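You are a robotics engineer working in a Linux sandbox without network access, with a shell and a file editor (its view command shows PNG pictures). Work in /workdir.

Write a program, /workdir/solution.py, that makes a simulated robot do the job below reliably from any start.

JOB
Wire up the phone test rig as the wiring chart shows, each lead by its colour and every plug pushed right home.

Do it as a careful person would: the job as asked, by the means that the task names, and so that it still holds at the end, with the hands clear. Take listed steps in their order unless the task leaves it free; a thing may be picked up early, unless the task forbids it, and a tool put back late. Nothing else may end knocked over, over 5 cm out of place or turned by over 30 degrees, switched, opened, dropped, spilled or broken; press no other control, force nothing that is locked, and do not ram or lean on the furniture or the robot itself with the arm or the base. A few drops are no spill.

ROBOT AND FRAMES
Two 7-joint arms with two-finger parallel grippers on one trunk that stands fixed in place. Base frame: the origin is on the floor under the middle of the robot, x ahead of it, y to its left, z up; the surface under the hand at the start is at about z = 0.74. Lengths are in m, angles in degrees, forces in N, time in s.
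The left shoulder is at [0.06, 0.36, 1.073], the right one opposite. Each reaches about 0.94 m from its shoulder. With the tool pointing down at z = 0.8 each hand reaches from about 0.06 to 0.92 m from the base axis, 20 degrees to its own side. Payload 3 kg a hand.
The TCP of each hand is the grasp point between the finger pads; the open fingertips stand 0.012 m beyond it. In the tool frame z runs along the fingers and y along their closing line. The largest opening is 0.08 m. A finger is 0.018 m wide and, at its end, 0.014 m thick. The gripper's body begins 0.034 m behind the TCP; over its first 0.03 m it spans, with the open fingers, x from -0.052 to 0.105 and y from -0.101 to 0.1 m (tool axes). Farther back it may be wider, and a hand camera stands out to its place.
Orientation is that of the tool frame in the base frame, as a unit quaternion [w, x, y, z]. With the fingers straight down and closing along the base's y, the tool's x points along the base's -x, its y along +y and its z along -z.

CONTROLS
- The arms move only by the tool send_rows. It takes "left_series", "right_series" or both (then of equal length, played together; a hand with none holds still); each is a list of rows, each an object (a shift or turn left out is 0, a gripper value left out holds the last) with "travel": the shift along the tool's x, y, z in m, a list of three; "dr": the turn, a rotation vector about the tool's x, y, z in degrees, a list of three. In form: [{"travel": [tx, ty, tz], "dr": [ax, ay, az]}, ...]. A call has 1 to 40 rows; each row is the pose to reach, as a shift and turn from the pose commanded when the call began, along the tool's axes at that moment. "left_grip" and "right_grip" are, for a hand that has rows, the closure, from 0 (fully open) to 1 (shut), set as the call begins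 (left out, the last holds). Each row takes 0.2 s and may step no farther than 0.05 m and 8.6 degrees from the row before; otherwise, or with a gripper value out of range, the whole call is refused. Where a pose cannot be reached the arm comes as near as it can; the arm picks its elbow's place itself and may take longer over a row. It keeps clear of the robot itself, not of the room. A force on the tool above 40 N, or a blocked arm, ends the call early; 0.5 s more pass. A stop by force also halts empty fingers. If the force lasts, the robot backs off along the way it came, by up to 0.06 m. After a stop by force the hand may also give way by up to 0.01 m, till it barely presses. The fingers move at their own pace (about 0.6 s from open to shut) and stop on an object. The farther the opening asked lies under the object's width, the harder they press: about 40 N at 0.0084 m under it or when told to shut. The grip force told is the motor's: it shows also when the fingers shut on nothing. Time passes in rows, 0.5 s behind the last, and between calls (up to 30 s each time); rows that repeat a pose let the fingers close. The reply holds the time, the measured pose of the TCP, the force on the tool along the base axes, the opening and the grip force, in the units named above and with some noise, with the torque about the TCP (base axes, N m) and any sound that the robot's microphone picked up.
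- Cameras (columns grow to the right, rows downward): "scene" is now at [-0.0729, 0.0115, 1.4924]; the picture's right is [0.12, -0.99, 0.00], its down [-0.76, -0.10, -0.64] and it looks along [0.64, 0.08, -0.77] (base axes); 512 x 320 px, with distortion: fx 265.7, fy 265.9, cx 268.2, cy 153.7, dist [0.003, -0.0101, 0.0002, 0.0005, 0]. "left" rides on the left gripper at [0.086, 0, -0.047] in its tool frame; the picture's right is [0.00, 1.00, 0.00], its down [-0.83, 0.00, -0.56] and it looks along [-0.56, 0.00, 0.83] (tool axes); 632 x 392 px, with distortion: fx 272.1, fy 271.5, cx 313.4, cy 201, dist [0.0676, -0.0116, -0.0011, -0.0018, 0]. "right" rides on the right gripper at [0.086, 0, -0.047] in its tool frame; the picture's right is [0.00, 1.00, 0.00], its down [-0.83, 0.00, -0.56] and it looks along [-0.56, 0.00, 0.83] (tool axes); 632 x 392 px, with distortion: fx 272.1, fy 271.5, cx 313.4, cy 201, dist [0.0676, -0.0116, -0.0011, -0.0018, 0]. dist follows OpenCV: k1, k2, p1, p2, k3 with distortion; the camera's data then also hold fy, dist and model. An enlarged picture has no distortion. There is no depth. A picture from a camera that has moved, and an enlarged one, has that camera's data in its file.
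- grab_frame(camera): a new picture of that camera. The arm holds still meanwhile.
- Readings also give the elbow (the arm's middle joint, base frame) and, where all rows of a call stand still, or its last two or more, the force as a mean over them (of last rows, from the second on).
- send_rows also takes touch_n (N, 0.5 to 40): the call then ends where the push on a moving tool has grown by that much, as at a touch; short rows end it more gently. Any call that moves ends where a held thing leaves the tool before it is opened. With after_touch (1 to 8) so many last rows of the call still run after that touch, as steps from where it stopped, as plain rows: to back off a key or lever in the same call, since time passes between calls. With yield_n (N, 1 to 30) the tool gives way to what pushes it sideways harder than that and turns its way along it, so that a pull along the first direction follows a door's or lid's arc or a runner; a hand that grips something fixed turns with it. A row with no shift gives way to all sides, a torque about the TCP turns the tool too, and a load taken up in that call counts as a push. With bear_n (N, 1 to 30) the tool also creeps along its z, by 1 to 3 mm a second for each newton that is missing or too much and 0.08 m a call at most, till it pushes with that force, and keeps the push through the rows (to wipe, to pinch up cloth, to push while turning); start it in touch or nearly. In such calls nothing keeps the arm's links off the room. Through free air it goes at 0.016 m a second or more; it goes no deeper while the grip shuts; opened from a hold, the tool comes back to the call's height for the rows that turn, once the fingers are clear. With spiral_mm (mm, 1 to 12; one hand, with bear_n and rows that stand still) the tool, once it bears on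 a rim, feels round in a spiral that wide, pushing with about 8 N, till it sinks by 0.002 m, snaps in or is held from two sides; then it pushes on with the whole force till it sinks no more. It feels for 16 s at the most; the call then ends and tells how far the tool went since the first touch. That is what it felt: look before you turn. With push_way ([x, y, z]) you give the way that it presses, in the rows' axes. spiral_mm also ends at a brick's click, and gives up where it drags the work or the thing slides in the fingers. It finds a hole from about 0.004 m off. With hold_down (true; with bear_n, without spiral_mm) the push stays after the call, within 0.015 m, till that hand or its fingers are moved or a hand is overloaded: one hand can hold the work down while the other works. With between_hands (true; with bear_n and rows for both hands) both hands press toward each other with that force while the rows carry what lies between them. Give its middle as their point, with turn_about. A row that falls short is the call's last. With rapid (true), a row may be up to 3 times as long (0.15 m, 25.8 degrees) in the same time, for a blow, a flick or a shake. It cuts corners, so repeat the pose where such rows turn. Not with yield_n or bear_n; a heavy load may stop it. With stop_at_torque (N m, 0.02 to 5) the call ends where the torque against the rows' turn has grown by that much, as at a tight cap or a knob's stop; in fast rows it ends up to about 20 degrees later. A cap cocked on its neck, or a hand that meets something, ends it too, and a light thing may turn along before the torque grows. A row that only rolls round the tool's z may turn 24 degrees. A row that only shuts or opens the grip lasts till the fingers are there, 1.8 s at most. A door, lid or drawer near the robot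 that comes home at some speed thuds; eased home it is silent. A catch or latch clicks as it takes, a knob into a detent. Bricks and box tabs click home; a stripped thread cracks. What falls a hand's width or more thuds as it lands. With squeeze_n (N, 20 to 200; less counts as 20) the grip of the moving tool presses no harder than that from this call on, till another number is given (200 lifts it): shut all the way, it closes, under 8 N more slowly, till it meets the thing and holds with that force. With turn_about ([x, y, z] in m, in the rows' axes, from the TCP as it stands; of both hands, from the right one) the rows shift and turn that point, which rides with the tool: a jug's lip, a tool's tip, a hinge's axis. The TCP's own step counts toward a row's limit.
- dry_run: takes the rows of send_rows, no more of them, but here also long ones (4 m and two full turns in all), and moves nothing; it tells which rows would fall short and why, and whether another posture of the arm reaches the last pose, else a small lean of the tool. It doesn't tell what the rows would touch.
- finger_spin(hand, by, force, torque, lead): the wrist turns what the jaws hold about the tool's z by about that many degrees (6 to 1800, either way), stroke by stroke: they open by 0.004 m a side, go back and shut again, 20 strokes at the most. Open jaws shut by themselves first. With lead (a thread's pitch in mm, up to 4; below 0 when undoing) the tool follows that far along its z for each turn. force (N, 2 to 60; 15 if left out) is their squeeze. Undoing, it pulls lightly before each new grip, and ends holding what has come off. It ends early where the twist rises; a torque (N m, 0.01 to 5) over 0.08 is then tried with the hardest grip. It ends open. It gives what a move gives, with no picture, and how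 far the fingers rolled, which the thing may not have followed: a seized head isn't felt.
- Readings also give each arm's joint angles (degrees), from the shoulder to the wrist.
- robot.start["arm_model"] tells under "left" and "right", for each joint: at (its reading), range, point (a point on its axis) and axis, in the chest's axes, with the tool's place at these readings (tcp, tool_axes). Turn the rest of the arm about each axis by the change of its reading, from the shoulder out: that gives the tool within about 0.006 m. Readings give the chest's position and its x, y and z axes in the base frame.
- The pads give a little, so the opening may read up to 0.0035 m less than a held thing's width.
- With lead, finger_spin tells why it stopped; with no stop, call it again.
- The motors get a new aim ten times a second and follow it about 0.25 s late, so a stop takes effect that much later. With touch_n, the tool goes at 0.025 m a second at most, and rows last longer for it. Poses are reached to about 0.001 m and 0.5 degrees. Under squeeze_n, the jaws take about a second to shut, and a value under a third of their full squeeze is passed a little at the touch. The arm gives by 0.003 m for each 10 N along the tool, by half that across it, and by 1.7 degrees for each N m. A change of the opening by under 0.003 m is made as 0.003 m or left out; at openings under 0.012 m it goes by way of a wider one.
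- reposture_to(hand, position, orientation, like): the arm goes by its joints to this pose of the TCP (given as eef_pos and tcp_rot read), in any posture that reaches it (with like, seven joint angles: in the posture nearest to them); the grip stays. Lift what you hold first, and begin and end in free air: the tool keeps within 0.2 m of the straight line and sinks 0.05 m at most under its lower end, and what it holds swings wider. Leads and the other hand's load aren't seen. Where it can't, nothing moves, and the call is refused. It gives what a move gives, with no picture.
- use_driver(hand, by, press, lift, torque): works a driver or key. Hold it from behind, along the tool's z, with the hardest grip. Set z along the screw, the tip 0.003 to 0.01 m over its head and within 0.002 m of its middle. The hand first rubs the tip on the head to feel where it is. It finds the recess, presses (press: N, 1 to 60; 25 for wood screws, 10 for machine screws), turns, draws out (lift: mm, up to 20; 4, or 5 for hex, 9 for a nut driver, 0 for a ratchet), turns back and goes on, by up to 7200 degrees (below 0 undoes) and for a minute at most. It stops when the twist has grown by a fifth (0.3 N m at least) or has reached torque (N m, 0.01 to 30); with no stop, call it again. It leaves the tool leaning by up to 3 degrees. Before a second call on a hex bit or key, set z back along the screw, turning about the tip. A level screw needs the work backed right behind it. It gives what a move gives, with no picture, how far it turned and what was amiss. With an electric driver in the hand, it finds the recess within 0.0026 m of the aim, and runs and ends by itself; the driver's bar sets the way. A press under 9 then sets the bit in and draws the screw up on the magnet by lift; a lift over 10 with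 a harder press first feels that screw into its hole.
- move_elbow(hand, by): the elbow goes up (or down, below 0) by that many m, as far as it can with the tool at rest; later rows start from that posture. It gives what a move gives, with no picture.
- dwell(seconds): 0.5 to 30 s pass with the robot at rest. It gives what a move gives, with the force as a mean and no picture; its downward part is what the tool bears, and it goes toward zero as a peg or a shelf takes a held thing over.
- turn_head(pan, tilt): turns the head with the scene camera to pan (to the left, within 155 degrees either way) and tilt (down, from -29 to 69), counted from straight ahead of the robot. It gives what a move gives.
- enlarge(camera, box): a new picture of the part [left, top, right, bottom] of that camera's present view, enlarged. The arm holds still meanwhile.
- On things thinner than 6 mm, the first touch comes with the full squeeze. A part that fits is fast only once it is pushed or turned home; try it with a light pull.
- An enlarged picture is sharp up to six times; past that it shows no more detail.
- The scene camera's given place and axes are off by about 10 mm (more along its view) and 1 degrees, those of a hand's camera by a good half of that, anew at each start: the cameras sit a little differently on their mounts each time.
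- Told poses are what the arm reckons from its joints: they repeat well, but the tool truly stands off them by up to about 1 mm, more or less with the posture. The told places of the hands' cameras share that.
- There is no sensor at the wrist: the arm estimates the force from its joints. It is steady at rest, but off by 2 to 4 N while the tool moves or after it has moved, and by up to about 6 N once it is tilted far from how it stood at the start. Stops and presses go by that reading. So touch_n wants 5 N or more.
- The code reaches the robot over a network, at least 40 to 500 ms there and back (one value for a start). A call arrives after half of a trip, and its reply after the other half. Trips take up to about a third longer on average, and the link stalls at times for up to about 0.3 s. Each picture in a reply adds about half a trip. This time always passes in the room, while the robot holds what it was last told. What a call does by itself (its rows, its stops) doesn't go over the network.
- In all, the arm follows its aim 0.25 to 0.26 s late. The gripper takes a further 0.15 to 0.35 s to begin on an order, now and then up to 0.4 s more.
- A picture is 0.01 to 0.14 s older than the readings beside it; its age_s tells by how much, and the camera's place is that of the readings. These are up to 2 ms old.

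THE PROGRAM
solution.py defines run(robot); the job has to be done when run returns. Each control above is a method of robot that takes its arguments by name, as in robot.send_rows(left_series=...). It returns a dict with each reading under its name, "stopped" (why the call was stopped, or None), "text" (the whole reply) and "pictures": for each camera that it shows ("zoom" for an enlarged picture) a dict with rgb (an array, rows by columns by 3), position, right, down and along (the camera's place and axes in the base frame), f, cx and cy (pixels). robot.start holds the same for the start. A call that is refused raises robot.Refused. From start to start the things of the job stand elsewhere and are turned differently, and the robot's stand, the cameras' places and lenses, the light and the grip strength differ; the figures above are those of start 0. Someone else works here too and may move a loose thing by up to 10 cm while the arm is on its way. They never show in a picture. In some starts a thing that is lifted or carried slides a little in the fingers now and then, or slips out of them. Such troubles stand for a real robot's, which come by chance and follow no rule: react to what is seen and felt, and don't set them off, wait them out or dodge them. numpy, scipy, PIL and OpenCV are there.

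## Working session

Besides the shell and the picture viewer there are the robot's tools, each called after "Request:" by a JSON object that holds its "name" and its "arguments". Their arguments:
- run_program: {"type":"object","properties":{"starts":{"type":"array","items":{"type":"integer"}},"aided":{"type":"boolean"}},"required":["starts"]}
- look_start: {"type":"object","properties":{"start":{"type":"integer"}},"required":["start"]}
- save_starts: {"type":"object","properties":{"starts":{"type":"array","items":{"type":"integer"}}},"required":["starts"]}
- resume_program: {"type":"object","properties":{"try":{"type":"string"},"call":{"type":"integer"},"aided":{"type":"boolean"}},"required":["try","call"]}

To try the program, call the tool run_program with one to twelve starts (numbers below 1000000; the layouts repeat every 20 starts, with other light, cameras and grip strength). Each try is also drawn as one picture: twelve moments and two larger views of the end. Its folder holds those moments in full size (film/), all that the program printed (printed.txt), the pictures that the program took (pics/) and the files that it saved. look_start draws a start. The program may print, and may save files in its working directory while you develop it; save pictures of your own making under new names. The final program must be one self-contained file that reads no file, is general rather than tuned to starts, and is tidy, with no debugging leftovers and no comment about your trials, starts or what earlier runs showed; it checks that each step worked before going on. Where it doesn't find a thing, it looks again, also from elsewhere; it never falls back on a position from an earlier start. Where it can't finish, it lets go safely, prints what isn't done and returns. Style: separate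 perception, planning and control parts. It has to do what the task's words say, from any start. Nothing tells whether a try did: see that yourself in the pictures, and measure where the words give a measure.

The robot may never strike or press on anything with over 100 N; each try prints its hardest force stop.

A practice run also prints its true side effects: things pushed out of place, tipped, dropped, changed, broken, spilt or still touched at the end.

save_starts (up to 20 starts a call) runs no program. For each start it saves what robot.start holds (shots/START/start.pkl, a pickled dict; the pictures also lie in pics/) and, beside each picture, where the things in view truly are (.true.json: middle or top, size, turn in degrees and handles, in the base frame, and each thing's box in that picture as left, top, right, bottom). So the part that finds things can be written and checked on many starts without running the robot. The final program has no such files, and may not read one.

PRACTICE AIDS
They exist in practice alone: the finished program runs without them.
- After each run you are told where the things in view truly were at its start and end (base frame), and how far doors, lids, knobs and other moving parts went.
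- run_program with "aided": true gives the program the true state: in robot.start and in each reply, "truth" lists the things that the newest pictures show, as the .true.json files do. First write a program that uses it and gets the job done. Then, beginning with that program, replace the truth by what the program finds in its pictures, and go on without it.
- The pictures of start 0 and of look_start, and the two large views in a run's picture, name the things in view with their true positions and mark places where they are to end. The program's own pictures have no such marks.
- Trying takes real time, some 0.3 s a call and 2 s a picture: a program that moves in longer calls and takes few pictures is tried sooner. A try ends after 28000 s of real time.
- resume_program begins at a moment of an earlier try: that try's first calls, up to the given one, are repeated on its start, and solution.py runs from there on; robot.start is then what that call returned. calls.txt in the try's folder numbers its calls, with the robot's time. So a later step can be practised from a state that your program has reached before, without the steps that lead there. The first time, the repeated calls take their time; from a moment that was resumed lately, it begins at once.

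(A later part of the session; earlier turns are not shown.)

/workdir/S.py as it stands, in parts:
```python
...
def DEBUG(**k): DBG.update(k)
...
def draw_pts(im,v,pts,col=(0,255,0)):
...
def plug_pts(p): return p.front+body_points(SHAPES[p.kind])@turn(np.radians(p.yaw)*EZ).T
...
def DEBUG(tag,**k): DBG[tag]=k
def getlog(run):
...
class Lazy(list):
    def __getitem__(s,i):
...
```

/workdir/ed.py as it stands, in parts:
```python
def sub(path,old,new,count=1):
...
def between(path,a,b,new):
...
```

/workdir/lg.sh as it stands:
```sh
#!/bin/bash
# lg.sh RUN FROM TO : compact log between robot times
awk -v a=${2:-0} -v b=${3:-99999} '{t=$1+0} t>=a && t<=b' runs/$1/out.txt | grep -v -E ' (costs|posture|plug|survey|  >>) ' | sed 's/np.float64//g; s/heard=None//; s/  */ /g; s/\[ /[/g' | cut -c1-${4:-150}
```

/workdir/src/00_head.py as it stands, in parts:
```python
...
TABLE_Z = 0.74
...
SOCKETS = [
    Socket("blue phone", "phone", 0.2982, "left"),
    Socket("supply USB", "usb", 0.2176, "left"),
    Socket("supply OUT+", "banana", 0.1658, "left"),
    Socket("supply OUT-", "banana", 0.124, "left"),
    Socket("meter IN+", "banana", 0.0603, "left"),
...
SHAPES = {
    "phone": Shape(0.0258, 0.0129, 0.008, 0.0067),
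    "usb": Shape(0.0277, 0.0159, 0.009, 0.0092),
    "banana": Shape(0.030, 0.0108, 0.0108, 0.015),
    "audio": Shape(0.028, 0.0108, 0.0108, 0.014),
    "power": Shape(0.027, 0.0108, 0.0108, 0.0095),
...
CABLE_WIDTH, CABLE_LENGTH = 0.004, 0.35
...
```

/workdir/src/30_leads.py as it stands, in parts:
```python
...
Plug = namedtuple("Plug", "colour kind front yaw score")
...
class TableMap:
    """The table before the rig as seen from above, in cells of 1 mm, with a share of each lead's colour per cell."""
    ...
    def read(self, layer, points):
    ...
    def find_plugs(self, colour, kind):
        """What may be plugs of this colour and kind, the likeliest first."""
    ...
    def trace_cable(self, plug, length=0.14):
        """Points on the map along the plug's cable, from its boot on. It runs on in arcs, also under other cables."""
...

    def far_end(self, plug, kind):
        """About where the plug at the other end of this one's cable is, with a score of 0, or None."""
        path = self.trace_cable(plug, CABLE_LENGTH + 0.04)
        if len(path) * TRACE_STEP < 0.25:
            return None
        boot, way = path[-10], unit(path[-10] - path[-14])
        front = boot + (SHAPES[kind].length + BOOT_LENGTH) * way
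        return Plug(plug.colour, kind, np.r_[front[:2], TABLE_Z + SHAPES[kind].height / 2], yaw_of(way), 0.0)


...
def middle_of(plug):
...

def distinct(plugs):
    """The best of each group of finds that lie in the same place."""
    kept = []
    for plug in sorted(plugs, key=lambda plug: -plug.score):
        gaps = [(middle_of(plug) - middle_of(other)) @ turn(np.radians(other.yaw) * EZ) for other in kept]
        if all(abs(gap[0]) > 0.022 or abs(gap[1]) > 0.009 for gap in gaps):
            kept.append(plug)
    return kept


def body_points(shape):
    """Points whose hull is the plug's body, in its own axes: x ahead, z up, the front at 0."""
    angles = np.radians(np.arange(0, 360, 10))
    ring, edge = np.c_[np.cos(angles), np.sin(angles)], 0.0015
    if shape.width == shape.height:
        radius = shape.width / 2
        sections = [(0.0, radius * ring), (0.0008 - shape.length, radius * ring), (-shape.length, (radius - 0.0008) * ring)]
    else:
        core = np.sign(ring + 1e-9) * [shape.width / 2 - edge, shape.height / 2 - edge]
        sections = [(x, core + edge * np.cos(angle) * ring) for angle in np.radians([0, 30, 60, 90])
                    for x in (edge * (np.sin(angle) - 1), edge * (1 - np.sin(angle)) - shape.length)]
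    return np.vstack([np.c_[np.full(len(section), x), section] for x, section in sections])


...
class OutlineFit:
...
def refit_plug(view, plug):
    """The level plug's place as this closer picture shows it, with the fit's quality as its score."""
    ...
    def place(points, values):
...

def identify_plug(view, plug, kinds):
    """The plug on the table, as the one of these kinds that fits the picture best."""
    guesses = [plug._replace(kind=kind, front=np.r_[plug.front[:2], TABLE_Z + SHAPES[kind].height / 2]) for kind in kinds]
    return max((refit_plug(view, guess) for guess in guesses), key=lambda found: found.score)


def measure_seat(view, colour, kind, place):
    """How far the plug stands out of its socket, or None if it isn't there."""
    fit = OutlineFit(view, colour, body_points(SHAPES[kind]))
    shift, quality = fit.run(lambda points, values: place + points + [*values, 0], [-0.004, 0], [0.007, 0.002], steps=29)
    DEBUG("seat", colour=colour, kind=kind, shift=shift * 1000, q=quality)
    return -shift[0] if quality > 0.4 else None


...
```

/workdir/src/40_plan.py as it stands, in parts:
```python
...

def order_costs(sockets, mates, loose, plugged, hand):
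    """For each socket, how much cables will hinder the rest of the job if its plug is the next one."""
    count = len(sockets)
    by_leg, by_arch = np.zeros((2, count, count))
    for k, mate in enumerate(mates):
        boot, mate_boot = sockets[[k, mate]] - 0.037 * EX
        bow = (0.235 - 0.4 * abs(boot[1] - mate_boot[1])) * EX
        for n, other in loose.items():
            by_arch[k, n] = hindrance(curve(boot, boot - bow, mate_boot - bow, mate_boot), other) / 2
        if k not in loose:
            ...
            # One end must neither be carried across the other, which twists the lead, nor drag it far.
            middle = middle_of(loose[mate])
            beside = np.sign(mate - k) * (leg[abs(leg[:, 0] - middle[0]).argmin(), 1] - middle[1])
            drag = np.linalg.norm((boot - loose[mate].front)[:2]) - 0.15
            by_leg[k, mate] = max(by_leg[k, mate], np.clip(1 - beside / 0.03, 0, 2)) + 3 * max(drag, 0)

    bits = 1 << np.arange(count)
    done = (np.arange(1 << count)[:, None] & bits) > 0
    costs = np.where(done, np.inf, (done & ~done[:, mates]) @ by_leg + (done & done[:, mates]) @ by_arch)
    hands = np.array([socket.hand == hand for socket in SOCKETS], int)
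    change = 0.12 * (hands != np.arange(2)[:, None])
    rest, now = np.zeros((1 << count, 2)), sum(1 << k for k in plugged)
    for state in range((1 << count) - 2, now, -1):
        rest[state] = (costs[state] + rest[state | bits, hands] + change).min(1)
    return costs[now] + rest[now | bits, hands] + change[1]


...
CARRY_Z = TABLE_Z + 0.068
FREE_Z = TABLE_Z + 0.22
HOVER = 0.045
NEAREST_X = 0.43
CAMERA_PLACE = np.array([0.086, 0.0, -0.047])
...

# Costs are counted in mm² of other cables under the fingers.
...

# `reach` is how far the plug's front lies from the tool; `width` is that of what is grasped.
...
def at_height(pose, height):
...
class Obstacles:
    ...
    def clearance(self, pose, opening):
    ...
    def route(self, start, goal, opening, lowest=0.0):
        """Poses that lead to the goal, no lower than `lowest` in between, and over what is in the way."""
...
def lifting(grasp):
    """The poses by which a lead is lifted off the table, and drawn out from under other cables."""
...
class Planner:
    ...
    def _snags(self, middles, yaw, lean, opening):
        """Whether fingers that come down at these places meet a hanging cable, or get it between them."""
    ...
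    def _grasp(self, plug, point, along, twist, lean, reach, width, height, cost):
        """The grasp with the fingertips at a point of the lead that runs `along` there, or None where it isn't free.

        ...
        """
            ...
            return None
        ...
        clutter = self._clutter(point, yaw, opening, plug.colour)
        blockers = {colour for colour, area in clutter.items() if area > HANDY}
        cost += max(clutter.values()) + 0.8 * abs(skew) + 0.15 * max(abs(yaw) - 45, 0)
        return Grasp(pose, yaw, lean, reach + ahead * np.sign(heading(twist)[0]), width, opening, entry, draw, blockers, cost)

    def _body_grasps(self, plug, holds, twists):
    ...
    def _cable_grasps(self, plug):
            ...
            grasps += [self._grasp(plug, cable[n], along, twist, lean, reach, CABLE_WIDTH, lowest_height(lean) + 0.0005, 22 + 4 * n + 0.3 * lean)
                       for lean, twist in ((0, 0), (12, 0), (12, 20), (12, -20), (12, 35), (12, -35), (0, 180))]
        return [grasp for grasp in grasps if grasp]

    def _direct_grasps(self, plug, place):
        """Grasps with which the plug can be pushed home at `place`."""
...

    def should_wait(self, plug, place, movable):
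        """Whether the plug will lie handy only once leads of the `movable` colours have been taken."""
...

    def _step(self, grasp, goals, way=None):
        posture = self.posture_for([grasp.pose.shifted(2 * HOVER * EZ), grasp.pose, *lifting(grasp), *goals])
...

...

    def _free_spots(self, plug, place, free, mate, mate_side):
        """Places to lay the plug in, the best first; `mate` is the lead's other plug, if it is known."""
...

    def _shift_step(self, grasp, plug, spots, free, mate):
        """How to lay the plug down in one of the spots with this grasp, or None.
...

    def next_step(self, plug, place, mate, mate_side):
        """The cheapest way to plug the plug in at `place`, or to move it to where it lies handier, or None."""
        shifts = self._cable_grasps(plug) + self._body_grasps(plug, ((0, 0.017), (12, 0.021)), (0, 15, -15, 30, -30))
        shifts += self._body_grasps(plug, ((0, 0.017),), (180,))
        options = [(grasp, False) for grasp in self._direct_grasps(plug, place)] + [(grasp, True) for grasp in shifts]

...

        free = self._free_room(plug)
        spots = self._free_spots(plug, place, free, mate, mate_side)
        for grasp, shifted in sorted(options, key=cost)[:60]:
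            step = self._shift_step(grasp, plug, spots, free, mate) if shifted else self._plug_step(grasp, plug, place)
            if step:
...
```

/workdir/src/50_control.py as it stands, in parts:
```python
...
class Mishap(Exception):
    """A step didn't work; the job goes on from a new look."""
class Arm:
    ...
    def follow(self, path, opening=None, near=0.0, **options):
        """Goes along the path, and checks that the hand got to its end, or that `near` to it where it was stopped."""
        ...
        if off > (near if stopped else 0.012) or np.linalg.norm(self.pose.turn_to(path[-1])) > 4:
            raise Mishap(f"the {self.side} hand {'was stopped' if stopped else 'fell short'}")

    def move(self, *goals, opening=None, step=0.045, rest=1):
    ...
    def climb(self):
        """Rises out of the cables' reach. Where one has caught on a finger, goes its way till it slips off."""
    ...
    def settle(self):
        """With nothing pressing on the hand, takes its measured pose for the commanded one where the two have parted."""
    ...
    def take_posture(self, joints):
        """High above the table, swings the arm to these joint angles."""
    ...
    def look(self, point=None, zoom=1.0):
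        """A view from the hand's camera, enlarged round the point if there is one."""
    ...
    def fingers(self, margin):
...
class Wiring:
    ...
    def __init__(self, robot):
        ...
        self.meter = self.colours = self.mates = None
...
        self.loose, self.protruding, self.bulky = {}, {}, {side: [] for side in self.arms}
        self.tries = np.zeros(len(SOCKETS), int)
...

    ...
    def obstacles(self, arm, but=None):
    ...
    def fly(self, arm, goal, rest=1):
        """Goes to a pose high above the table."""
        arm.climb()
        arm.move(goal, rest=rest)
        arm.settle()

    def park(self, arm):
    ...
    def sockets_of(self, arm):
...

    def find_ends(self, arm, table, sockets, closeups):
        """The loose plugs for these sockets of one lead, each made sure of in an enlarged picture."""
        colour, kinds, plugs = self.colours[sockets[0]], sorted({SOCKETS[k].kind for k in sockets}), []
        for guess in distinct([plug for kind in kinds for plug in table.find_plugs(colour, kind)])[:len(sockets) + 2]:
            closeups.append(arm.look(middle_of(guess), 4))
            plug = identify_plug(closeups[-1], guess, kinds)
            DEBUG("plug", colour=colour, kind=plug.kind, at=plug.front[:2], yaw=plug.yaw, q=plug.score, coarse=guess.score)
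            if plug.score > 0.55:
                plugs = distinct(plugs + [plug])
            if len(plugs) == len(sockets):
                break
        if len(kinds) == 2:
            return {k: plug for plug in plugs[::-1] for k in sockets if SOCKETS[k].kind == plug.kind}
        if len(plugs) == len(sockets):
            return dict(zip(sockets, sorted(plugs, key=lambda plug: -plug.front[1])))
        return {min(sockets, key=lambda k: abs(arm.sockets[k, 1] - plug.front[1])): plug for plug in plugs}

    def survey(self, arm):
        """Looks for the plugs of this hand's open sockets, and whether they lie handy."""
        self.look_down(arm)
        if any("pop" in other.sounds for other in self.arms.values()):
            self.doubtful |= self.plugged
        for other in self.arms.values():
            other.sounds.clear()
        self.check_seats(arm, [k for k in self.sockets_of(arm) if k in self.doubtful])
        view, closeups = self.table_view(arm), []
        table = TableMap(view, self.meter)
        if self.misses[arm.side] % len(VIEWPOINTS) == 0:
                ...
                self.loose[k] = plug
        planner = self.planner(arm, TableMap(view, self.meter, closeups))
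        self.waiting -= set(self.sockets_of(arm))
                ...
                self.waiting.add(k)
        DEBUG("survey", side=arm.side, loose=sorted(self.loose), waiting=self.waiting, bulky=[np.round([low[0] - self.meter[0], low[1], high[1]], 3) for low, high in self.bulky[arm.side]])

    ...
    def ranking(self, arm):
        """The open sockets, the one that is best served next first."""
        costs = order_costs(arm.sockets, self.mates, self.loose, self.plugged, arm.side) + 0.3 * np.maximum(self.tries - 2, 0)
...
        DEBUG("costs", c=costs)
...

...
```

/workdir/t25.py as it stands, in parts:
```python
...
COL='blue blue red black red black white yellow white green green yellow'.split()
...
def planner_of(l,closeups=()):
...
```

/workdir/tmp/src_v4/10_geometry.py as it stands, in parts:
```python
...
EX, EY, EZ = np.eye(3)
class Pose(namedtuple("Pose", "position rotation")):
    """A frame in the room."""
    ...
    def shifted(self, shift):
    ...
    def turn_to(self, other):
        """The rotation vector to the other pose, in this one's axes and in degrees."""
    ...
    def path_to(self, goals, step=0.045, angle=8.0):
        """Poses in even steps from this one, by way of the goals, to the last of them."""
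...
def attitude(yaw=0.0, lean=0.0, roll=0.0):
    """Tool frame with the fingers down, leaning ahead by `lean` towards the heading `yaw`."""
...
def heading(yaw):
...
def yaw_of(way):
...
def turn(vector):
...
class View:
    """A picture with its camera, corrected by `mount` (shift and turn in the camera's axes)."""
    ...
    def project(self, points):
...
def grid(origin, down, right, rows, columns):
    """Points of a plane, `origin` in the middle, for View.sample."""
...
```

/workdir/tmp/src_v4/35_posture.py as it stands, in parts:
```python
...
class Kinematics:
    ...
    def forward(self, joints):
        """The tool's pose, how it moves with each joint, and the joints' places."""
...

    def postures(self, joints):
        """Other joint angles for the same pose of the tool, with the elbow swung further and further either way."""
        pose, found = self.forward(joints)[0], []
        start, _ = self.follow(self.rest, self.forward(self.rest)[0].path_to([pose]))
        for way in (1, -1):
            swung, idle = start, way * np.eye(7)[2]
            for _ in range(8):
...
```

View /workdir/tmp/a.png

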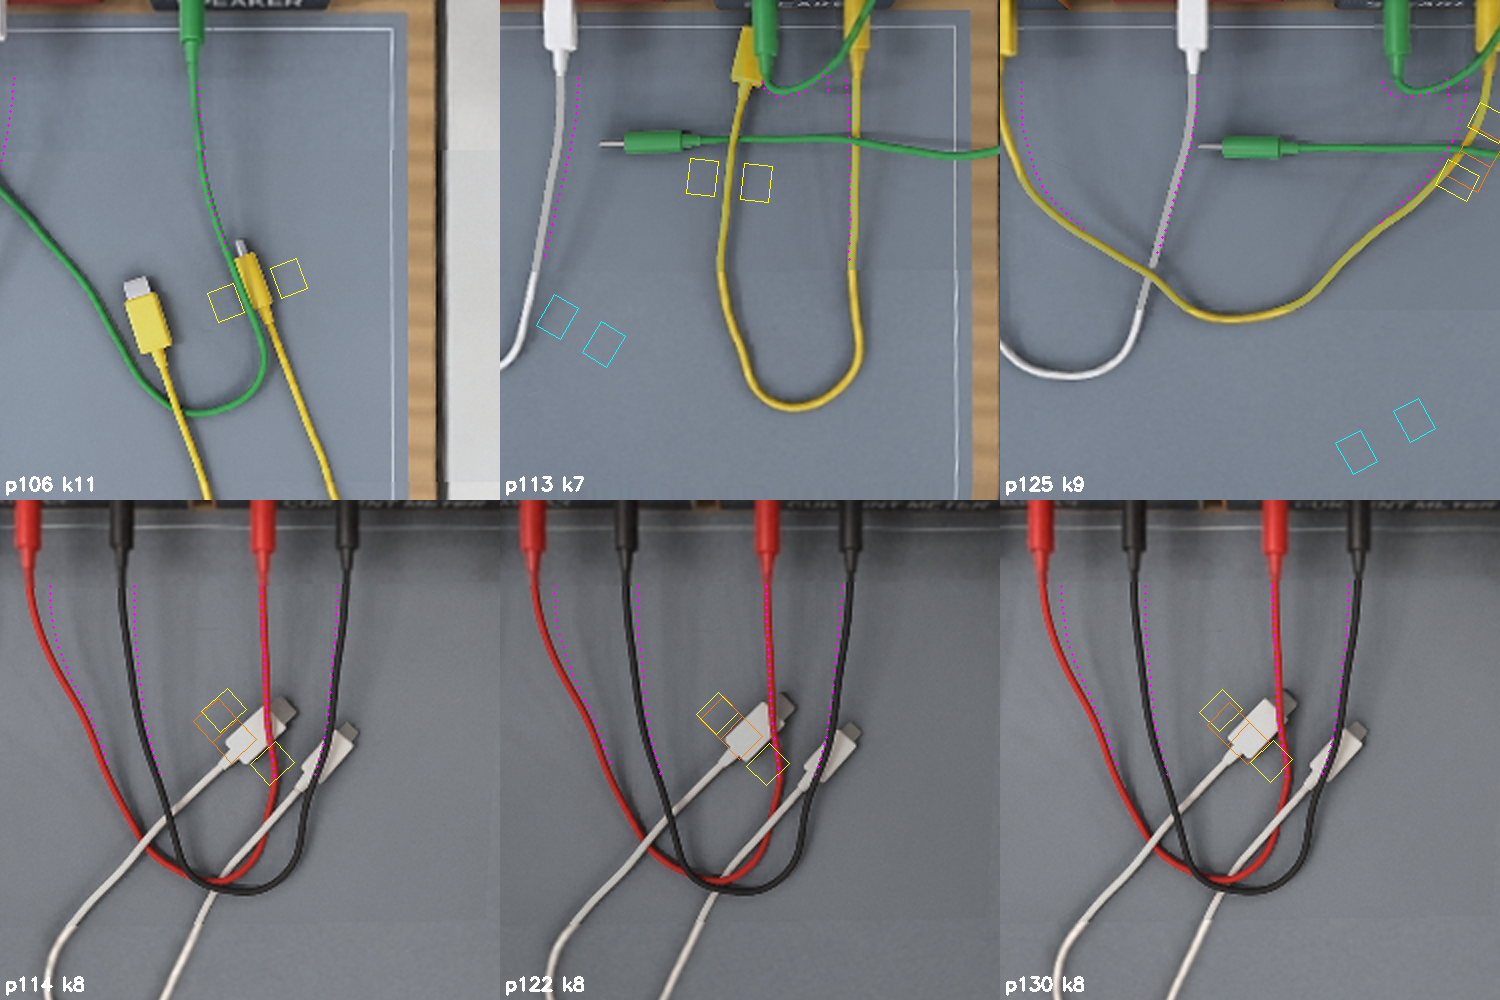

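```bash
cd /workdir; grep -E 'colour=white' runs/017_start10/out.txt | sed -n '1,2p;7,16p' | cut -c1-130; ./lg.sh 017_start10 1000 1200 130 | head -50; grep -E 'survey|costs' runs/017_start10/out.txt | sed -n '1,5p' | cut -c1-200;  grep -E 'survey|costs' runs/017_start9/out.txt | sed -n '14,24p' | cut -c1-200
```

```text
42s c20 p8 plug colour=white kind=phone at=[ 0.4566 -0.1715] yaw=7.108 q=0.8101 coarse=0.8337
42s c21 p9 plug colour=white kind=usb at=[ 0.4541 -0.1262] yaw=3.868 q=0.8077 coarse=0.7592
608s c287 p94 plug colour=white kind=phone at=[ 0.4909 -0.1185] yaw=-41.99 q=0.6939 coarse=0.7413
608s c288 p95 plug colour=white kind=phone at=[ 0.5011 -0.081 ] yaw=-48.21 q=0.7343 coarse=0.6007
675s c317 p103 plug colour=white kind=phone at=[ 0.49   -0.1177] yaw=-42.68 q=0.6665 coarse=0.7299
675s c318 p104 plug colour=white kind=phone at=[ 0.5014 -0.0814] yaw=-48.35 q=0.732 coarse=0.6142
730s c344 p111 plug colour=white kind=phone at=[ 0.49   -0.1169] yaw=-42.35 q=0.6613 coarse=0.7432
730s c345 p112 plug colour=white kind=phone at=[ 0.5014 -0.0807] yaw=-48.26 q=0.7368 coarse=0.5962
778s c364 p117 seat colour=white kind=phone shift=[-1.7 -1.4] q=0.1563
778s c366 p119 plug colour=white kind=phone at=[ 0.4902 -0.1167] yaw=-42.63 q=0.6691 coarse=0.7478
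778s c367 p120 plug colour=white kind=phone at=[ 0.5035 -0.0782] yaw=-46.18 q=0.7716 coarse=0.6529
821s c384 p125 seat colour=white kind=phone shift=[-1.8 -1.8] q=0.1469
1000s c462 p151 gripped gap=0 force=[1.7 0.1 6.2] err=[2.8 0.5 4.1]
1002s c463 p151 MISHAP what=the fingers didn't close on the white lead alone
1021s c472 p156 close d=[5.2 -10.5 0. ] yaw=2.622 q=0.4636 was=0
1021s c472 p156 STEP k=6 shift=[0.5072 -0.1747 0.7537] grasp=((48.172), (0.0), (0.053), (0.004), (0.013), (38.476)) entry=None dra
1032s c475 p156 gripped gap=0.0022 force=[-0.1 0.1 2.7] err=[0.6337 0.2665 0.9 ]
1062s c486 p162 close d=[-6.1 -12.4 0. ] yaw=20.88 q=0.3582 was=0
1062s c486 p162 STEP k=6 shift=[0.3992 -0.1661 0.7537] grasp=((95.153), (0.0), (0.061), (0.004), (0.013), (53.523)) entry=None dra
1078s c490 p162 gripped gap=0.0025 force=[-0.7 -0.5 4.7] err=[0.0037 0.1176 1.1 ]
1090s c493 p162 MISHAP what=the right hand was stopped
1109s c502 p167 close d=[6.7 -11.3 0. ] yaw=12.6 q=0.3964 was=0
1109s c502 p167 STEP k=6 shift=[0.5051 -0.1652 0.7553] grasp=((52.656), (12.0), (0.055), (0.004), (0.019), (58.748)) entry=None dr
1120s c505 p167 gripped gap=0.0028 force=[0.5 -2.3 2.1] err=[-0.0531 -0.2037 0.9735]
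1145s c514 p171 close d=[-0.5162 0.1377 0. ] yaw=-0.02769 q=0.8407 was=0.7702
1145s c514 p171 STEP k=6 shift=None grasp=((-44.868), (16.0), (0.018), (0.016), (0.028), (12.8)) entry=None draw=0.008 bl=set() at
1156s c517 p172 hover d=[0.0308 -0.4431 0. ] yaw=-0.2215 q=0.7891
1162s c519 p172 gripped gap=0.0151 force=[-1.5 1.3 1.3] err=[0.7079 0.0716 -0.0469]
1171s c522 p173 hold shift=[-0.42 -0.1283 0.3 ] q=0.4545 up=0.2297 pitch=-2 edge=0.6499
1171s c522 p173 socket score=0.6557 shift=[0. 0.0388 -0.6405]
1178s c525 p173 probe at=[-7. -0.3 -1.2] push=6.4 
1179s c526 p173 probe at=[-5.7 -0.2 -1.1] push=12.2 
1181s c527 p173 push at=[-3.9 -0. -0.8] push=15 f=[-15. -0.1 -2.2] 
1182s c528 p173 push at=[-1.7 -0.1 -0.7] push=17.4 f=[-17.4 -0.2 -2.8] heard=snap
1197s c534 p174 seat colour=white kind=usb shift=[-0.99 0.6586] q=0.8675
1197s c535 p175 seat colour=yellow kind=usb shift=[0.375 -0.09 ] q=0.7205
1197s c536 p176 seat colour=white kind=phone shift=[-10.6 1.5] q=0.3051
1197s c537 p177 seat colour=green kind=audio shift=[-0.215 -0.04 ] q=0.8697
1197s c538 p178 seat colour=green kind=audio shift=[-0.69 0.0886] q=0.8617
1197s c539 p179 seat colour=yellow kind=power shift=[1.14 0.22] q=0.8563
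42s c25 p13 survey side=right loose=[6, 7, 8, 9, 10, 11] waiting={8} bulky=[]
87s c46 p25 survey side=left loose=[0, 1, 2, 3, 4, 5, 6, 7, 8, 9, 10, 11] waiting={8} bulky=[([-0.083,  0.282,  0.415]), ([-0.122,  0.3  ,  0.415])]
87s c46 p25 costs c=[1.  1.1 1.1 2.6 0.8 1.1 1.1 0.9 1.7 0.9 1.  0.9]
147s c76 p35 survey side=left loose=[0, 1, 2, 3, 5, 6, 7, 8, 9, 10, 11] waiting={8} bulky=[([-0.083,  0.283,  0.416]), ([-0.122,  0.301,  0.416])]
147s c76 p35 costs c=[1.  1.1 1.1 2.8 inf 0.8 1.1 0.9 1.7 0.9 1.  0.9]
331s c217 p70 survey side=left loose=[6, 7, 8, 9, 10, 11] waiting={11, 7} bulky=[([-0.079,  0.381,  0.514]), ([-0.118,  0.399,  0.514])]
331s c217 p70 costs c=[inf inf inf inf inf inf 0.3 1.  0.5 2.3 0.4 0.8]
336s c226 p77 survey side=right loose=[7, 8, 9, 10, 11] waiting={11, 7} bulky=[]
336s c226 p77 costs c=[inf inf inf inf inf inf 2.  0.8 0.3 2.1 0.2 0.6]
377s c255 p87 survey side=right loose=[7, 8, 9, 11] waiting={11, 7} bulky=[]
377s c255 p87 costs c=[inf inf inf inf inf inf 2.  0.8 0.1 0.6 inf 0.6]
418s c280 p96 survey side=right loose=[6, 7, 9, 11] waiting={11, 7} bulky=[]
418s c280 p96 costs c=[inf inf inf inf inf inf 0.1 0.8 inf 0.6 inf 0.6]
458s c305 p104 survey side=right loose=[7, 9, 11] waiting={11, 7} bulky=[]
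458s c305 p104 costs c=[inf inf inf inf inf inf inf 0.9 inf 0.8 inf 0.7]
505s c335 p111 survey side=right loose=[7, 9] waiting=set() bulky=[]
```

View /workdir/runs/017_start9/film.png

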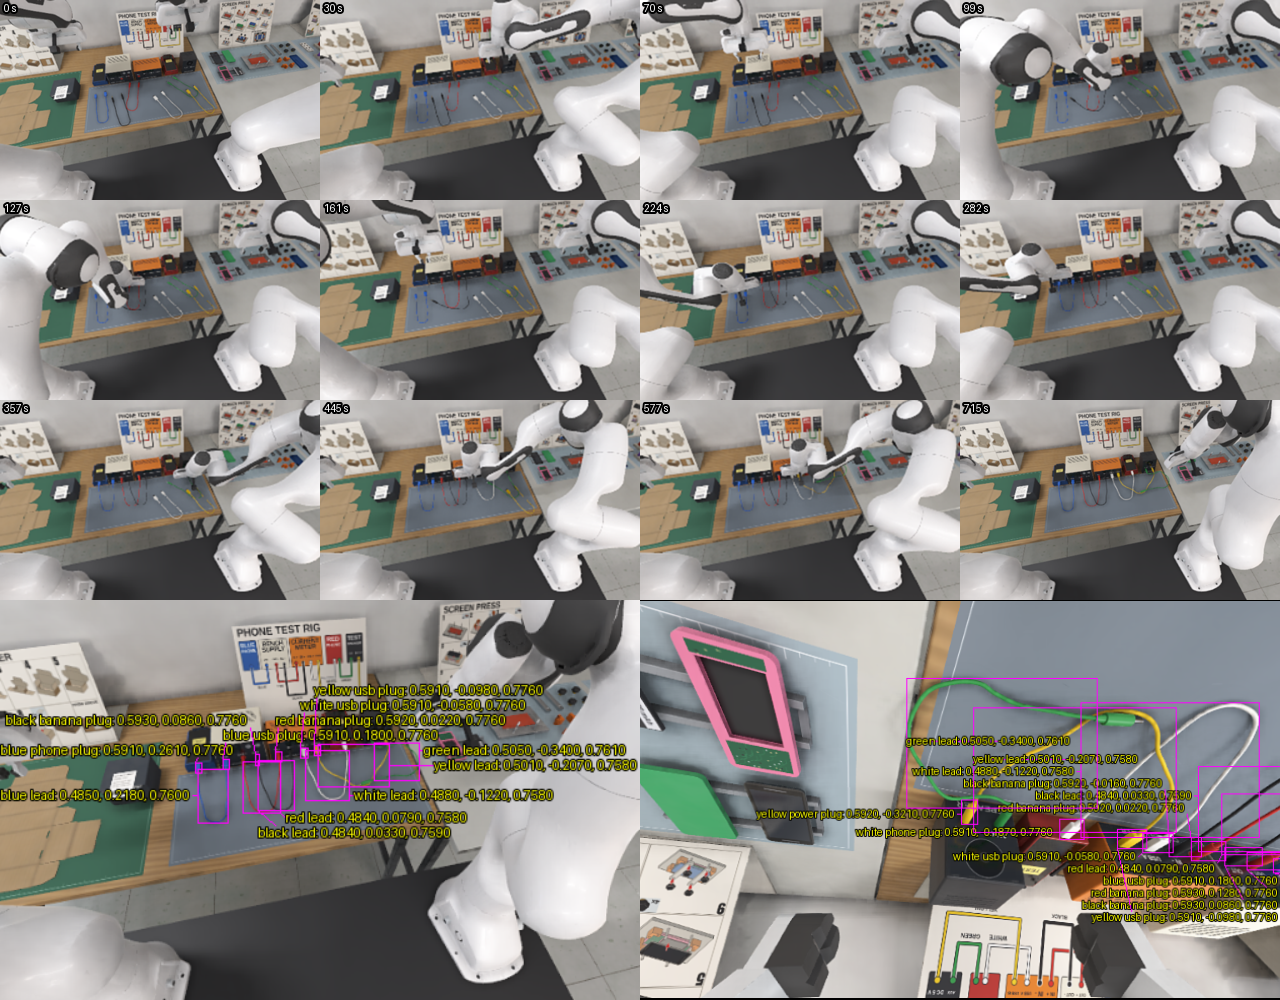

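```bash
cd /workdir; cat > t28.py <<'E'
from S import *
L=getlog('017_start10'); ims=[]
for n in (94,95,119,120,8,9):
    l=L[n]; v=View(l['pic'],l['mount']); g=Plug(*l['guess']); im=np.ascontiguousarray(v.rgb[:,:,::-1]); o=[]
    for kind,col in (('phone',(0,255,0)),('usb',(255,0,0))):
        p=identify_plug(v,g,[kind]); draw_pts(im,v,plug_pts(p),col); o.append((kind,round(p.score,2),p.front[:2].round(4),round(p.yaw)))
    print(n,g.kind,round(g.yaw),o,[ (t['name'],t['centre'],t['tilt']) for t in l['truth'] if 'white' in t['name'] and 'plug' in t['name']] if n in(94,120) else '')
    c=v.project(middle_of(g)).astype(int); ims.append(cv2.resize(im[max(c[1]-100,0):c[1]+100,c[0]-100:c[0]+100],(400,400)))
cv2.imwrite('tmp/a.png',np.vstack([np.hstack(ims[:3]),np.hstack(ims[3:])]))
E
python3 t28.py
```

```text
94 phone -36 [('phone', 0.69, array([ 0.4909, -0.1185]), -42), ('usb', 0.54, array([ 0.4926, -0.1141]), -42)] [('white usb plug', [0.491, -0.075, 0.745], 88), ('white phone plug', [0.48, -0.11, 0.745], 87)]
95 usb -42 [('phone', 0.73, array([ 0.5011, -0.081 ]), -48), ('usb', 0.73, array([ 0.5015, -0.0843]), -48)] 
119 phone -36 [('phone', 0.67, array([ 0.4902, -0.1167]), -43), ('usb', 0.55, array([ 0.493 , -0.1135]), -43)] 
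120 phone -36 [('phone', 0.77, array([ 0.5035, -0.0782]), -46), ('usb', 0.72, array([ 0.5038, -0.0816]), -47)] [('white usb plug', [0.493, -0.073, 0.745], 88), ('white phone plug', [0.48, -0.11, 0.745], 87)]
8 phone 6 [('phone', 0.81, array([ 0.4566, -0.1715]), 7), ('usb', 0.44, array([ 0.4556, -0.1677]), 6)] 
9 usb 6 [('phone', 0.62, array([ 0.4626, -0.1227]), 6), ('usb', 0.81, array([ 0.4541, -0.1262]), 4)] 
```

View /workdir/tmp/a.png

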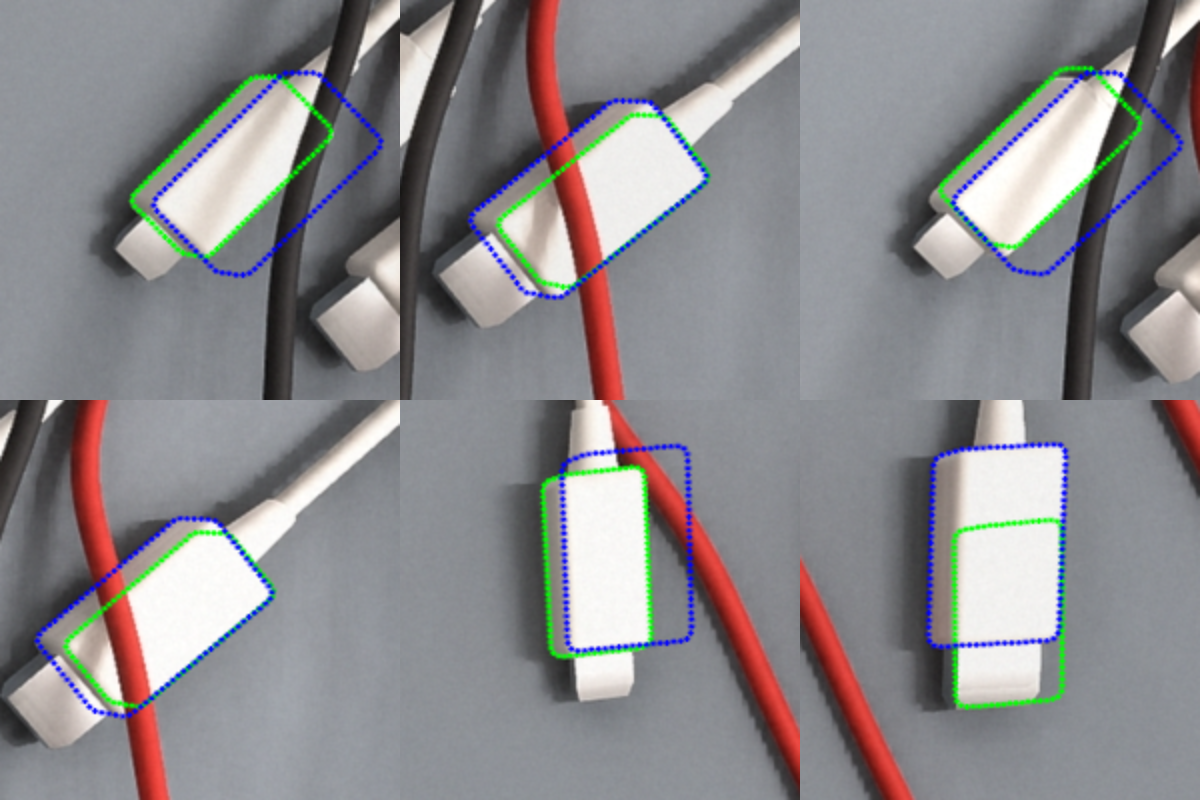

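```bash
cd /workdir; cp -r src tmp/src_v5; python3 - <<'E'
from ed import *
p='src/30_leads.py'
between(p,'def distinct(plugs):','def body_points(','''def overlaps(plug, other):
    gap = (middle_of(plug) - middle_of(other)) @ turn(np.radians(other.yaw) * EZ)
    return abs(gap[0]) < 0.022 and abs(gap[1]) < 0.009


def distinct(plugs):
    """The best of each group of finds that lie in the same place."""
    kept = []
    for plug in sorted(plugs, key=lambda plug: -plug.score):
        if not any(overlaps(plug, other) for other in kept):
            kept.append(plug)
    return kept


''')
between(p,'def identify_plug(','def measure_seat(','''def fit_as(view, plug, kind):
    """The plug on the table, taken to be of this kind."""
    return refit_plug(view, plug._replace(kind=kind, front=np.r_[plug.front[:2], TABLE_Z + SHAPES[kind].height / 2]))


def match_ends(finds, places):
    """Shares out a lead's plugs, each fitted once for each socket at these places. Yields a socket's index and its plug.

    The wider shape is favoured, as a narrower one also fits a part of it. Like plugs keep their order from left to right.
    """
    costs = [[5 * (fit.front[1] - place[1]) ** 2 - fit.score - 20 * SHAPES[fit.kind].width for fit, place in zip(fits, places)]
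             for fits in finds]
    for find, socket in zip(*linear_sum_assignment(np.reshape(costs, (-1, len(places))))):
        if finds[find][socket].score > 0.5:
            yield socket, finds[find][socket]


''')
sub(p,'''    def far_end(self, plug, kind):''','''    def encloses(self, ends, plug):
        """Whether the plug lies inside the loop of the lead with these two ends."""
        loop = np.vstack([self.trace_cable(end, CABLE_LENGTH / 2) for end in ends])
        hull = cv2.convexHull(loop[:, :2].astype(np.float32))
        points = plug.front - np.array([[0.01], [0.03], [0.05]]) * heading(plug.yaw)
        return any(cv2.pointPolygonTest(hull, tuple(point[:2]), False) > 0 for point in points)

    def far_end(self, plug, kind):''')

p='src/40_plan.py'
sub(p,'''def order_costs(sockets, mates, loose, plugged, hand):
    """For each socket, how much cables will hinder the rest of the job if its plug is the next one."""''','''def order_costs(sockets, mates, loose, plugged, hand, too_early):
    """For each socket, how much cables will hinder the rest of the job if its plug is the next one.

    `too_early` tells for each socket what it costs to serve it before each other one.
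    """''')
sub(p,'''(done & done[:, mates]) @ by_arch)''','''(done & done[:, mates]) @ by_arch + ~done @ too_early.T)''')
sub(p,'''# Costs are counted in mm² of other cables under the fingers.
HANDY, SHIFT_COST, RETRY_COST, SNAG_COST = 20, 50, 45, 200
''','''# What counts against a grasp: each mm² of other leads under the fingers, that the plug is only moved aside,
# that the like has been tried, and that a hanging cable can't be swept out of the way.
CLUTTER_COST, SHIFT_COST, RETRY_COST, SNAG_COST = 2, 50, 45, 200
''')
sub(p,'if area > HANDY}','if area > 20}')
sub(p,'''        cost += max(clutter.values()) + 0.8 * abs(skew) + 0.15 * max(abs(yaw) - 45, 0)
''','''        cost += CLUTTER_COST * max(clutter.values()) + 0.8 * abs(skew) + 0.15 * max(abs(yaw) - 45, 0)
        cost += 500 * max(NEAREST_X - pose.position[0], 0)
''')
sub(p,'NEAREST_X = 0.43','NEAREST_X = 0.42')
sub(p,'''in ((0, 0), (12, 0), (12, 20), (12, -20), (12, 35), (12, -35), (0, 180))]''','''in ((0, 0), (12, 0), (12, 20), (12, -20), (12, 35), (12, -35), (0, 55), (0, -55), (0, 180))]''')
between(p,'    def should_wait(','    def _step(','''    def blockers(self, plug, place):
        """The colours of the leads that are in the way of the best grasp for plugging the plug in."""
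        grasps = self._direct_grasps(plug, place)
        return min(grasps, key=lambda grasp: grasp.cost).blockers if grasps else set()

''')
between(p,'    def _free_spots(','    def next_step(','''    def _shift_step(self, grasp, plug, place, free, mate, mate_side):
        """How to lay the plug down in a free spot near its socket with this grasp, or None.

        Held far down its cable, the plug can only be pulled, and then points to where it came from.
        """
        facing = 0 if grasp.draw @ heading(grasp.yaw) < 0 else 180
        by_cable, trails = grasp.width == CABLE_WIDTH, grasp.reach > 0.065
        spots = grid(np.r_[place[0] - 0.125, plug.front[1:]], 0.01 * EX, 0.01 * EY, 8, 18).reshape(-1, 3)
        moves, yaws = np.linalg.norm(spots - plug.front, axis=1), trails * yaw_of((plug.front - spots).T)
        ends = spots - grasp.reach * heading(yaws)
        room = np.min([self.table.read(free, spots - 0.018 * heading(yaws)), self.table.read(free, ends) + 0.005,
                       2 * self.table.read(free, spots + 0.005 * heading(yaws))], 0)
        cost = 0.5 * (moves + np.linalg.norm(spots - place, axis=1)) - 10 * np.minimum(room, 0.03)
        cost += 0.2 * self._snags(ends, 0, grasp.lean, grasp.width) + 10 * np.maximum(NEAREST_X - ends[:, 0], 0)
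        cost += 0.01 * np.maximum(abs(yaws) - 40, 0) + trails * (moves < 0.04)
        if mate is not None:
            cost += 0.1 * (mate_side * (mate.front[1] - spots[:, 1]) < 0.02)
            cost += 10 * np.maximum(np.linalg.norm(spots - mate.front, axis=1) - 0.2, 0)
            if plug.colour in self.anchored:
                cost += 100 * np.maximum(np.linalg.norm(ends - mate.front, axis=1) + grasp.reach - CABLE_LENGTH - 0.04, 0)
        height = TABLE_Z + 0.04 if by_cable else CARRY_Z - 0.012
        for n in np.argsort(cost)[:300]:
            end = Pose(np.r_[ends[n, :2], grasp.pose.position[2] + 0.002], attitude(yaws[n] + facing, grasp.lean))
            turning = at_height(end, height).shifted(0.02 * by_cable * heading(yaws[n]))
            again = Pose(np.r_[(spots[n] - 0.02 * heading(yaws[n]))[:2], TABLE_Z + 0.015], attitude(yaws[n], 20))
            if all(self.obstacles.clearance(pose, 0.03) > 0.01 for pose in (again, end, turning)):
                way = [*self.obstacles.route(lifting(grasp)[-1], turning, grasp.width, height), end]
                return self._step(grasp, way, way)
        return None

''')
sub(p,'''        """The cheapest way to plug the plug in at `place`, or to move it to where it lies handier, or None."""''','''        """The cheapest way to plug the plug in at `place`, or to move it to where it lies handier, or None.

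        `mate` is the lead's other plug, if it is known; its socket lies to the left for a `mate_side` of 1.
        """''')
sub(p,'''self._body_grasps(plug, ((0, 0.017),), (180,))''','''self._body_grasps(plug, ((0, 0.015),), (45, -45, 60, -60, 180))''')
sub(p,'''        spots = self._free_spots(plug, place, free, mate, mate_side)
''','')
sub(p,'self._shift_step(grasp, plug, spots, free, mate)','self._shift_step(grasp, plug, place, free, mate, mate_side)')

p='src/35_posture.py'
sub(p,'''    def postures(self, joints):
        """Other joint angles for the same pose of the tool, with the elbow swung further and further either way."""
        pose, found = self.forward(joints)[0], []
        start, _ = self.follow(self.rest, self.forward(self.rest)[0].path_to([pose]))
        for way in (1, -1):
            swung, idle = start, way * np.eye(7)[2]''','''    def plain_posture(self, pose):
        """The joint angles with which the tool gets to the pose straight from where it started."""
        return self.follow(self.rest, self.forward(self.rest)[0].path_to([pose]))[0]

    def postures(self, joints):
        """Other joint angles for the same pose of the tool, with the elbow swung further and further either way."""
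        pose, found = self.forward(joints)[0], []
        for way in (1, -1):
            swung, idle = self.plain_posture(pose), way * np.eye(7)[2]''')

p='src/50_control.py'
sub(p,'''            raise Mishap(f"the {self.side} hand {'was stopped' if stopped else 'fell short'}")''','''            DEBUG("short", at=self.pose.position, goal=path[-1].position, turn=self.pose.turn_to(path[-1]), joints=self.joints, f=self.force)
            raise Mishap(f"the {self.side} hand {'was stopped' if stopped else 'fell short'}")''')
sub(p,'''        """Goes to a pose high above the table."""
        arm.climb()
        arm.move(goal, rest=rest)
        arm.settle()
''','''        """Goes to a pose high above the table, in another posture where the arm has wound itself up."""
        arm.climb()
        try:
            arm.move(goal, rest=rest)
        except Mishap:
            if arm.pose.position[2] < FREE_Z - 0.05:
                raise
            arm.take_posture(arm.kinematics.plain_posture(goal))
            arm.move(goal, rest=rest)
        arm.settle()
''')
sub(p,'''        self.plugged, self.doubtful, self.waiting, self.tried = set(), set(), set(), []
''','''        self.plugged, self.doubtful, self.tried = set(), set(), []
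        self.too_early = np.zeros((len(SOCKETS), len(SOCKETS)))
''')
between(p,'    def find_ends(','    def survey(','''    def find_ends(self, arm, table, sockets, closeups):
        """The loose plugs for these sockets of one lead, each made sure of in an enlarged picture."""
        colour, kinds, finds = self.colours[sockets[0]], [SOCKETS[k].kind for k in sockets], []
        for guess in distinct([plug for kind in dict.fromkeys(kinds) for plug in table.find_plugs(colour, kind)])[:len(sockets) + 2]:
            closeups.append(arm.look(middle_of(guess), 4))
            fits = {kind: fit_as(closeups[-1], guess, kind) for kind in set(kinds)}
            best = max(fits.values(), key=lambda plug: plug.score)
            DEBUG("plug", colour=colour, q={kind: round(fit.score, 2) for kind, fit in fits.items()}, at=best.front[:2], yaw=best.yaw, coarse=guess.score)
            if best.score > 0.55 and not any(overlaps(best, find[0]) for find in finds):
                finds.append([fits[kind] for kind in kinds])
            if len(finds) == len(sockets):
                break
        return {sockets[n]: plug for n, plug in match_ends(finds, arm.sockets[sockets])}

    def note_order(self, arm, table):
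        """Notes which plugs had better be taken before this hand's: those of a lead in the way, and those in a lead's loop."""
        planner = self.planner(arm, table)
        self.too_early[self.sockets_of(arm)] = 0
        for k in set(self.sockets_of(arm)) & set(self.loose):
            blockers, ends = planner.blockers(self.loose[k], arm.sockets[k]), [self.loose[k], self.loose.get(self.mates[k])]
            for n, plug in self.loose.items():
                if plug.colour != self.colours[k] and all(ends) and table.encloses(ends, plug):
                    self.too_early[k, n] = 1.0
                elif n != k and plug.colour in blockers:
                    self.too_early[k, n] = 0.25

''')
between(p,'        planner = self.planner(arm, TableMap(view, self.meter, closeups))','        DEBUG("survey"','''        self.note_order(arm, TableMap(view, self.meter, closeups))
''')
sub(p,'waiting=self.waiting','early=[(int(a), int(b), float(self.too_early[a, b])) for a, b in np.argwhere(self.too_early)]')
sub(p,'''        costs = order_costs(arm.sockets, self.mates, self.loose, self.plugged, arm.side) + 0.3 * np.maximum(self.tries - 2, 0)
        costs += [-1.0 if k in self.protruding else 0.6 * (k in self.waiting) + 2.0 * (k not in self.loose) for k in range(len(SOCKETS))]''','''        costs = order_costs(arm.sockets, self.mates, self.loose, self.plugged, arm.side, self.too_early)
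        costs += 0.3 * np.maximum(self.tries - 2, 0)
        costs += [-1.0 if k in self.protruding else 2.0 * (k not in self.loose) for k in range(len(SOCKETS))]''')
sub(p,'"""Looks for the plugs of this hand\'s open sockets, and whether they lie handy."""','"""Looks for the plugs of this hand\'s open sockets, and how they lie to each other."""')
E
./mk.sh; grep -m2 "NOSTEP\|can't be" runs/017_start10/out.txt; python3 t25.py 017_start9:106,11:113,7:125,9 017_start10:114,8:184,8 017_start4:96,4
```

```text
1834 solution.py
1236s c567 p201 MISHAP what=the white lead can't be reached
1246s c574 p205 MISHAP what=the white lead can't be reached
106 11 q0.90 (array([21.203,  0.   ,  0.076,  0.004,  0.013, 67.142]), None, set(), array([ 0.4298, -0.4221,  0.7537])) 0.9
113 7 q0.60 (array([-6.039,  0.   ,  0.077,  0.004,  0.013, 62.   ]), None, set(), array([ 0.4431, -0.1883,  0.7537])) 0.8
125 9 q0.92 (array([ 61.078,  12.   ,   0.127,   0.004,   0.019, 138.612]), array([-0.0039, -0.001 ,  0.    ]), set(), array([ 0.4018, -0.3113,  0.7553])) 0.7
114 8 q0.54 (array([-47.428,  24.   ,   0.021,   0.013,   0.022,  25.364]), array([0.006 , 0.0104, 0.    ]), set(), None) 1.1Traceback (most recent call last):
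  File "/workdir/t25.py", line 39, in <module>
    for it in items: ims.append(replay(L,*map(int,it.split(','))))
                                ~~~~~~^^^^^^^^^^^^^^^^^^^^^^^^^^^
  File "/workdir/t25.py", line 25, in replay
    l=L[n]; c=L[n-1]; cv=View(c['pic'],c['mount']); t,pl,ks,S=planner_of(l,[cv]); plug=refit_plug(cv,Plug(*c['plug']))
                                                                                                           ~^^^^^^^^
KeyError: 'plug'
```

```bash
cd /workdir; python3 t25.py 017_start9:106,11 017_start10:201,8 017_start4:96,4; cat > t29.py <<'E'
# order costs at the first surveys
from t25 import *
for run in sys.argv[1:]:
    L=getlog(run); tv=[i for i in range(len(L)) if list.__getitem__(L,i)['tag']=='table_view'][:2]
    loose={}; TE=np.zeros((12,12))
    for n in tv:
        l=L[n]; t,pl,ks,S=planner_of(l); mine=[k for k in range(12) if SOCKETS[k].hand==l['cam']]; finds={}
        m=n+1
        while L[m]['tag']=='find_ends':
            g=Plug(*L[m]['guess']); so=[k for k in mine if COL[k]==g.colour]; v=View(L[m]['pic'],L[m]['mount'])
            f=[fit_as(v,g,SOCKETS[k].kind) for k in so]
            if max(p.score for p in f)>0.55: finds.setdefault(g.colour,[]).append(f)
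            m+=1
        for c,f in finds.items():
            so=[k for k in mine if COL[k]==c]; loose.update({so[a]:p for a,p in match_ends(f,S[so])})
        mates=[[j for j in range(12) if COL[j]==COL[k] and j!=k][0] for k in range(12)]
        for k in set(mine)&set(loose):
            bl=pl.blockers(loose[k],S[k]); ends=[loose[k],loose.get(mates[k])]
            for a,p in loose.items():
                if p.colour!=COL[k] and all(ends) and t.encloses(ends,p): TE[k,a]=1
                elif a!=k and p.colour in bl: TE[k,a]=0.25
    done=[];hand='left'
    while len(done)<12:
        c=order_costs(S,mates,{k:p for k,p in loose.items() if k not in done},done,hand,TE); k=int(np.argmin(c)); done.append(k); hand=SOCKETS[k].hand
    print(run,len(loose),[(int(a),int(b),float(TE[a,b])) for a,b in np.argwhere(TE)],done)
E
python3 t29.py 017_start{1,4,5,9,10,12,13,17}
```

```text
106 11 q0.90 (array([21.203,  0.   ,  0.076,  0.004,  0.013, 67.142]), None, set(), array([ 0.4298, -0.4221,  0.7537])) 0.8
201 8 q0.73 None 0.3
96 4 q0.91 (array([ 7.815, 28.   ,  0.024,  0.011,  0.026, 82.4  ]), None, {'black'}, None) 0.9
017_start1 12 [] [1, 5, 2, 4, 3, 0, 6, 8, 11, 7, 10, 9]
017_start4 12 [(9, 11, 1.0), (10, 11, 1.0), (11, 9, 0.25), (11, 10, 0.25)] [11, 7, 10, 9, 8, 6, 4, 5, 2, 3, 1, 0]
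017_start5 12 [(3, 1, 1.0), (5, 1, 1.0)] [0, 1, 4, 5, 2, 3, 6, 10, 11, 7, 9, 8]
017_start9 12 [(7, 9, 0.25), (7, 10, 0.25), (9, 7, 1.0), (10, 7, 1.0), (11, 9, 0.25), (11, 10, 0.25)] [4, 5, 2, 3, 1, 0, 7, 10, 9, 8, 6, 11]
017_start10 12 [(2, 6, 1.0), (2, 8, 1.0), (4, 6, 1.0), (4, 8, 1.0)] [7, 9, 8, 6, 10, 11, 4, 5, 2, 3, 1, 0]
017_start12 12 [(5, 2, 0.25), (5, 4, 0.25)] [0, 4, 5, 3, 1, 2, 6, 10, 9, 8, 7, 11]
017_start13 12 [(2, 6, 1.0), (4, 6, 1.0)] [10, 9, 8, 6, 11, 7, 4, 5, 2, 3, 1, 0]
017_start17 12 [(7, 9, 0.25), (7, 10, 0.25)] [4, 5, 2, 3, 1, 0, 6, 8, 9, 10, 11, 7]
```

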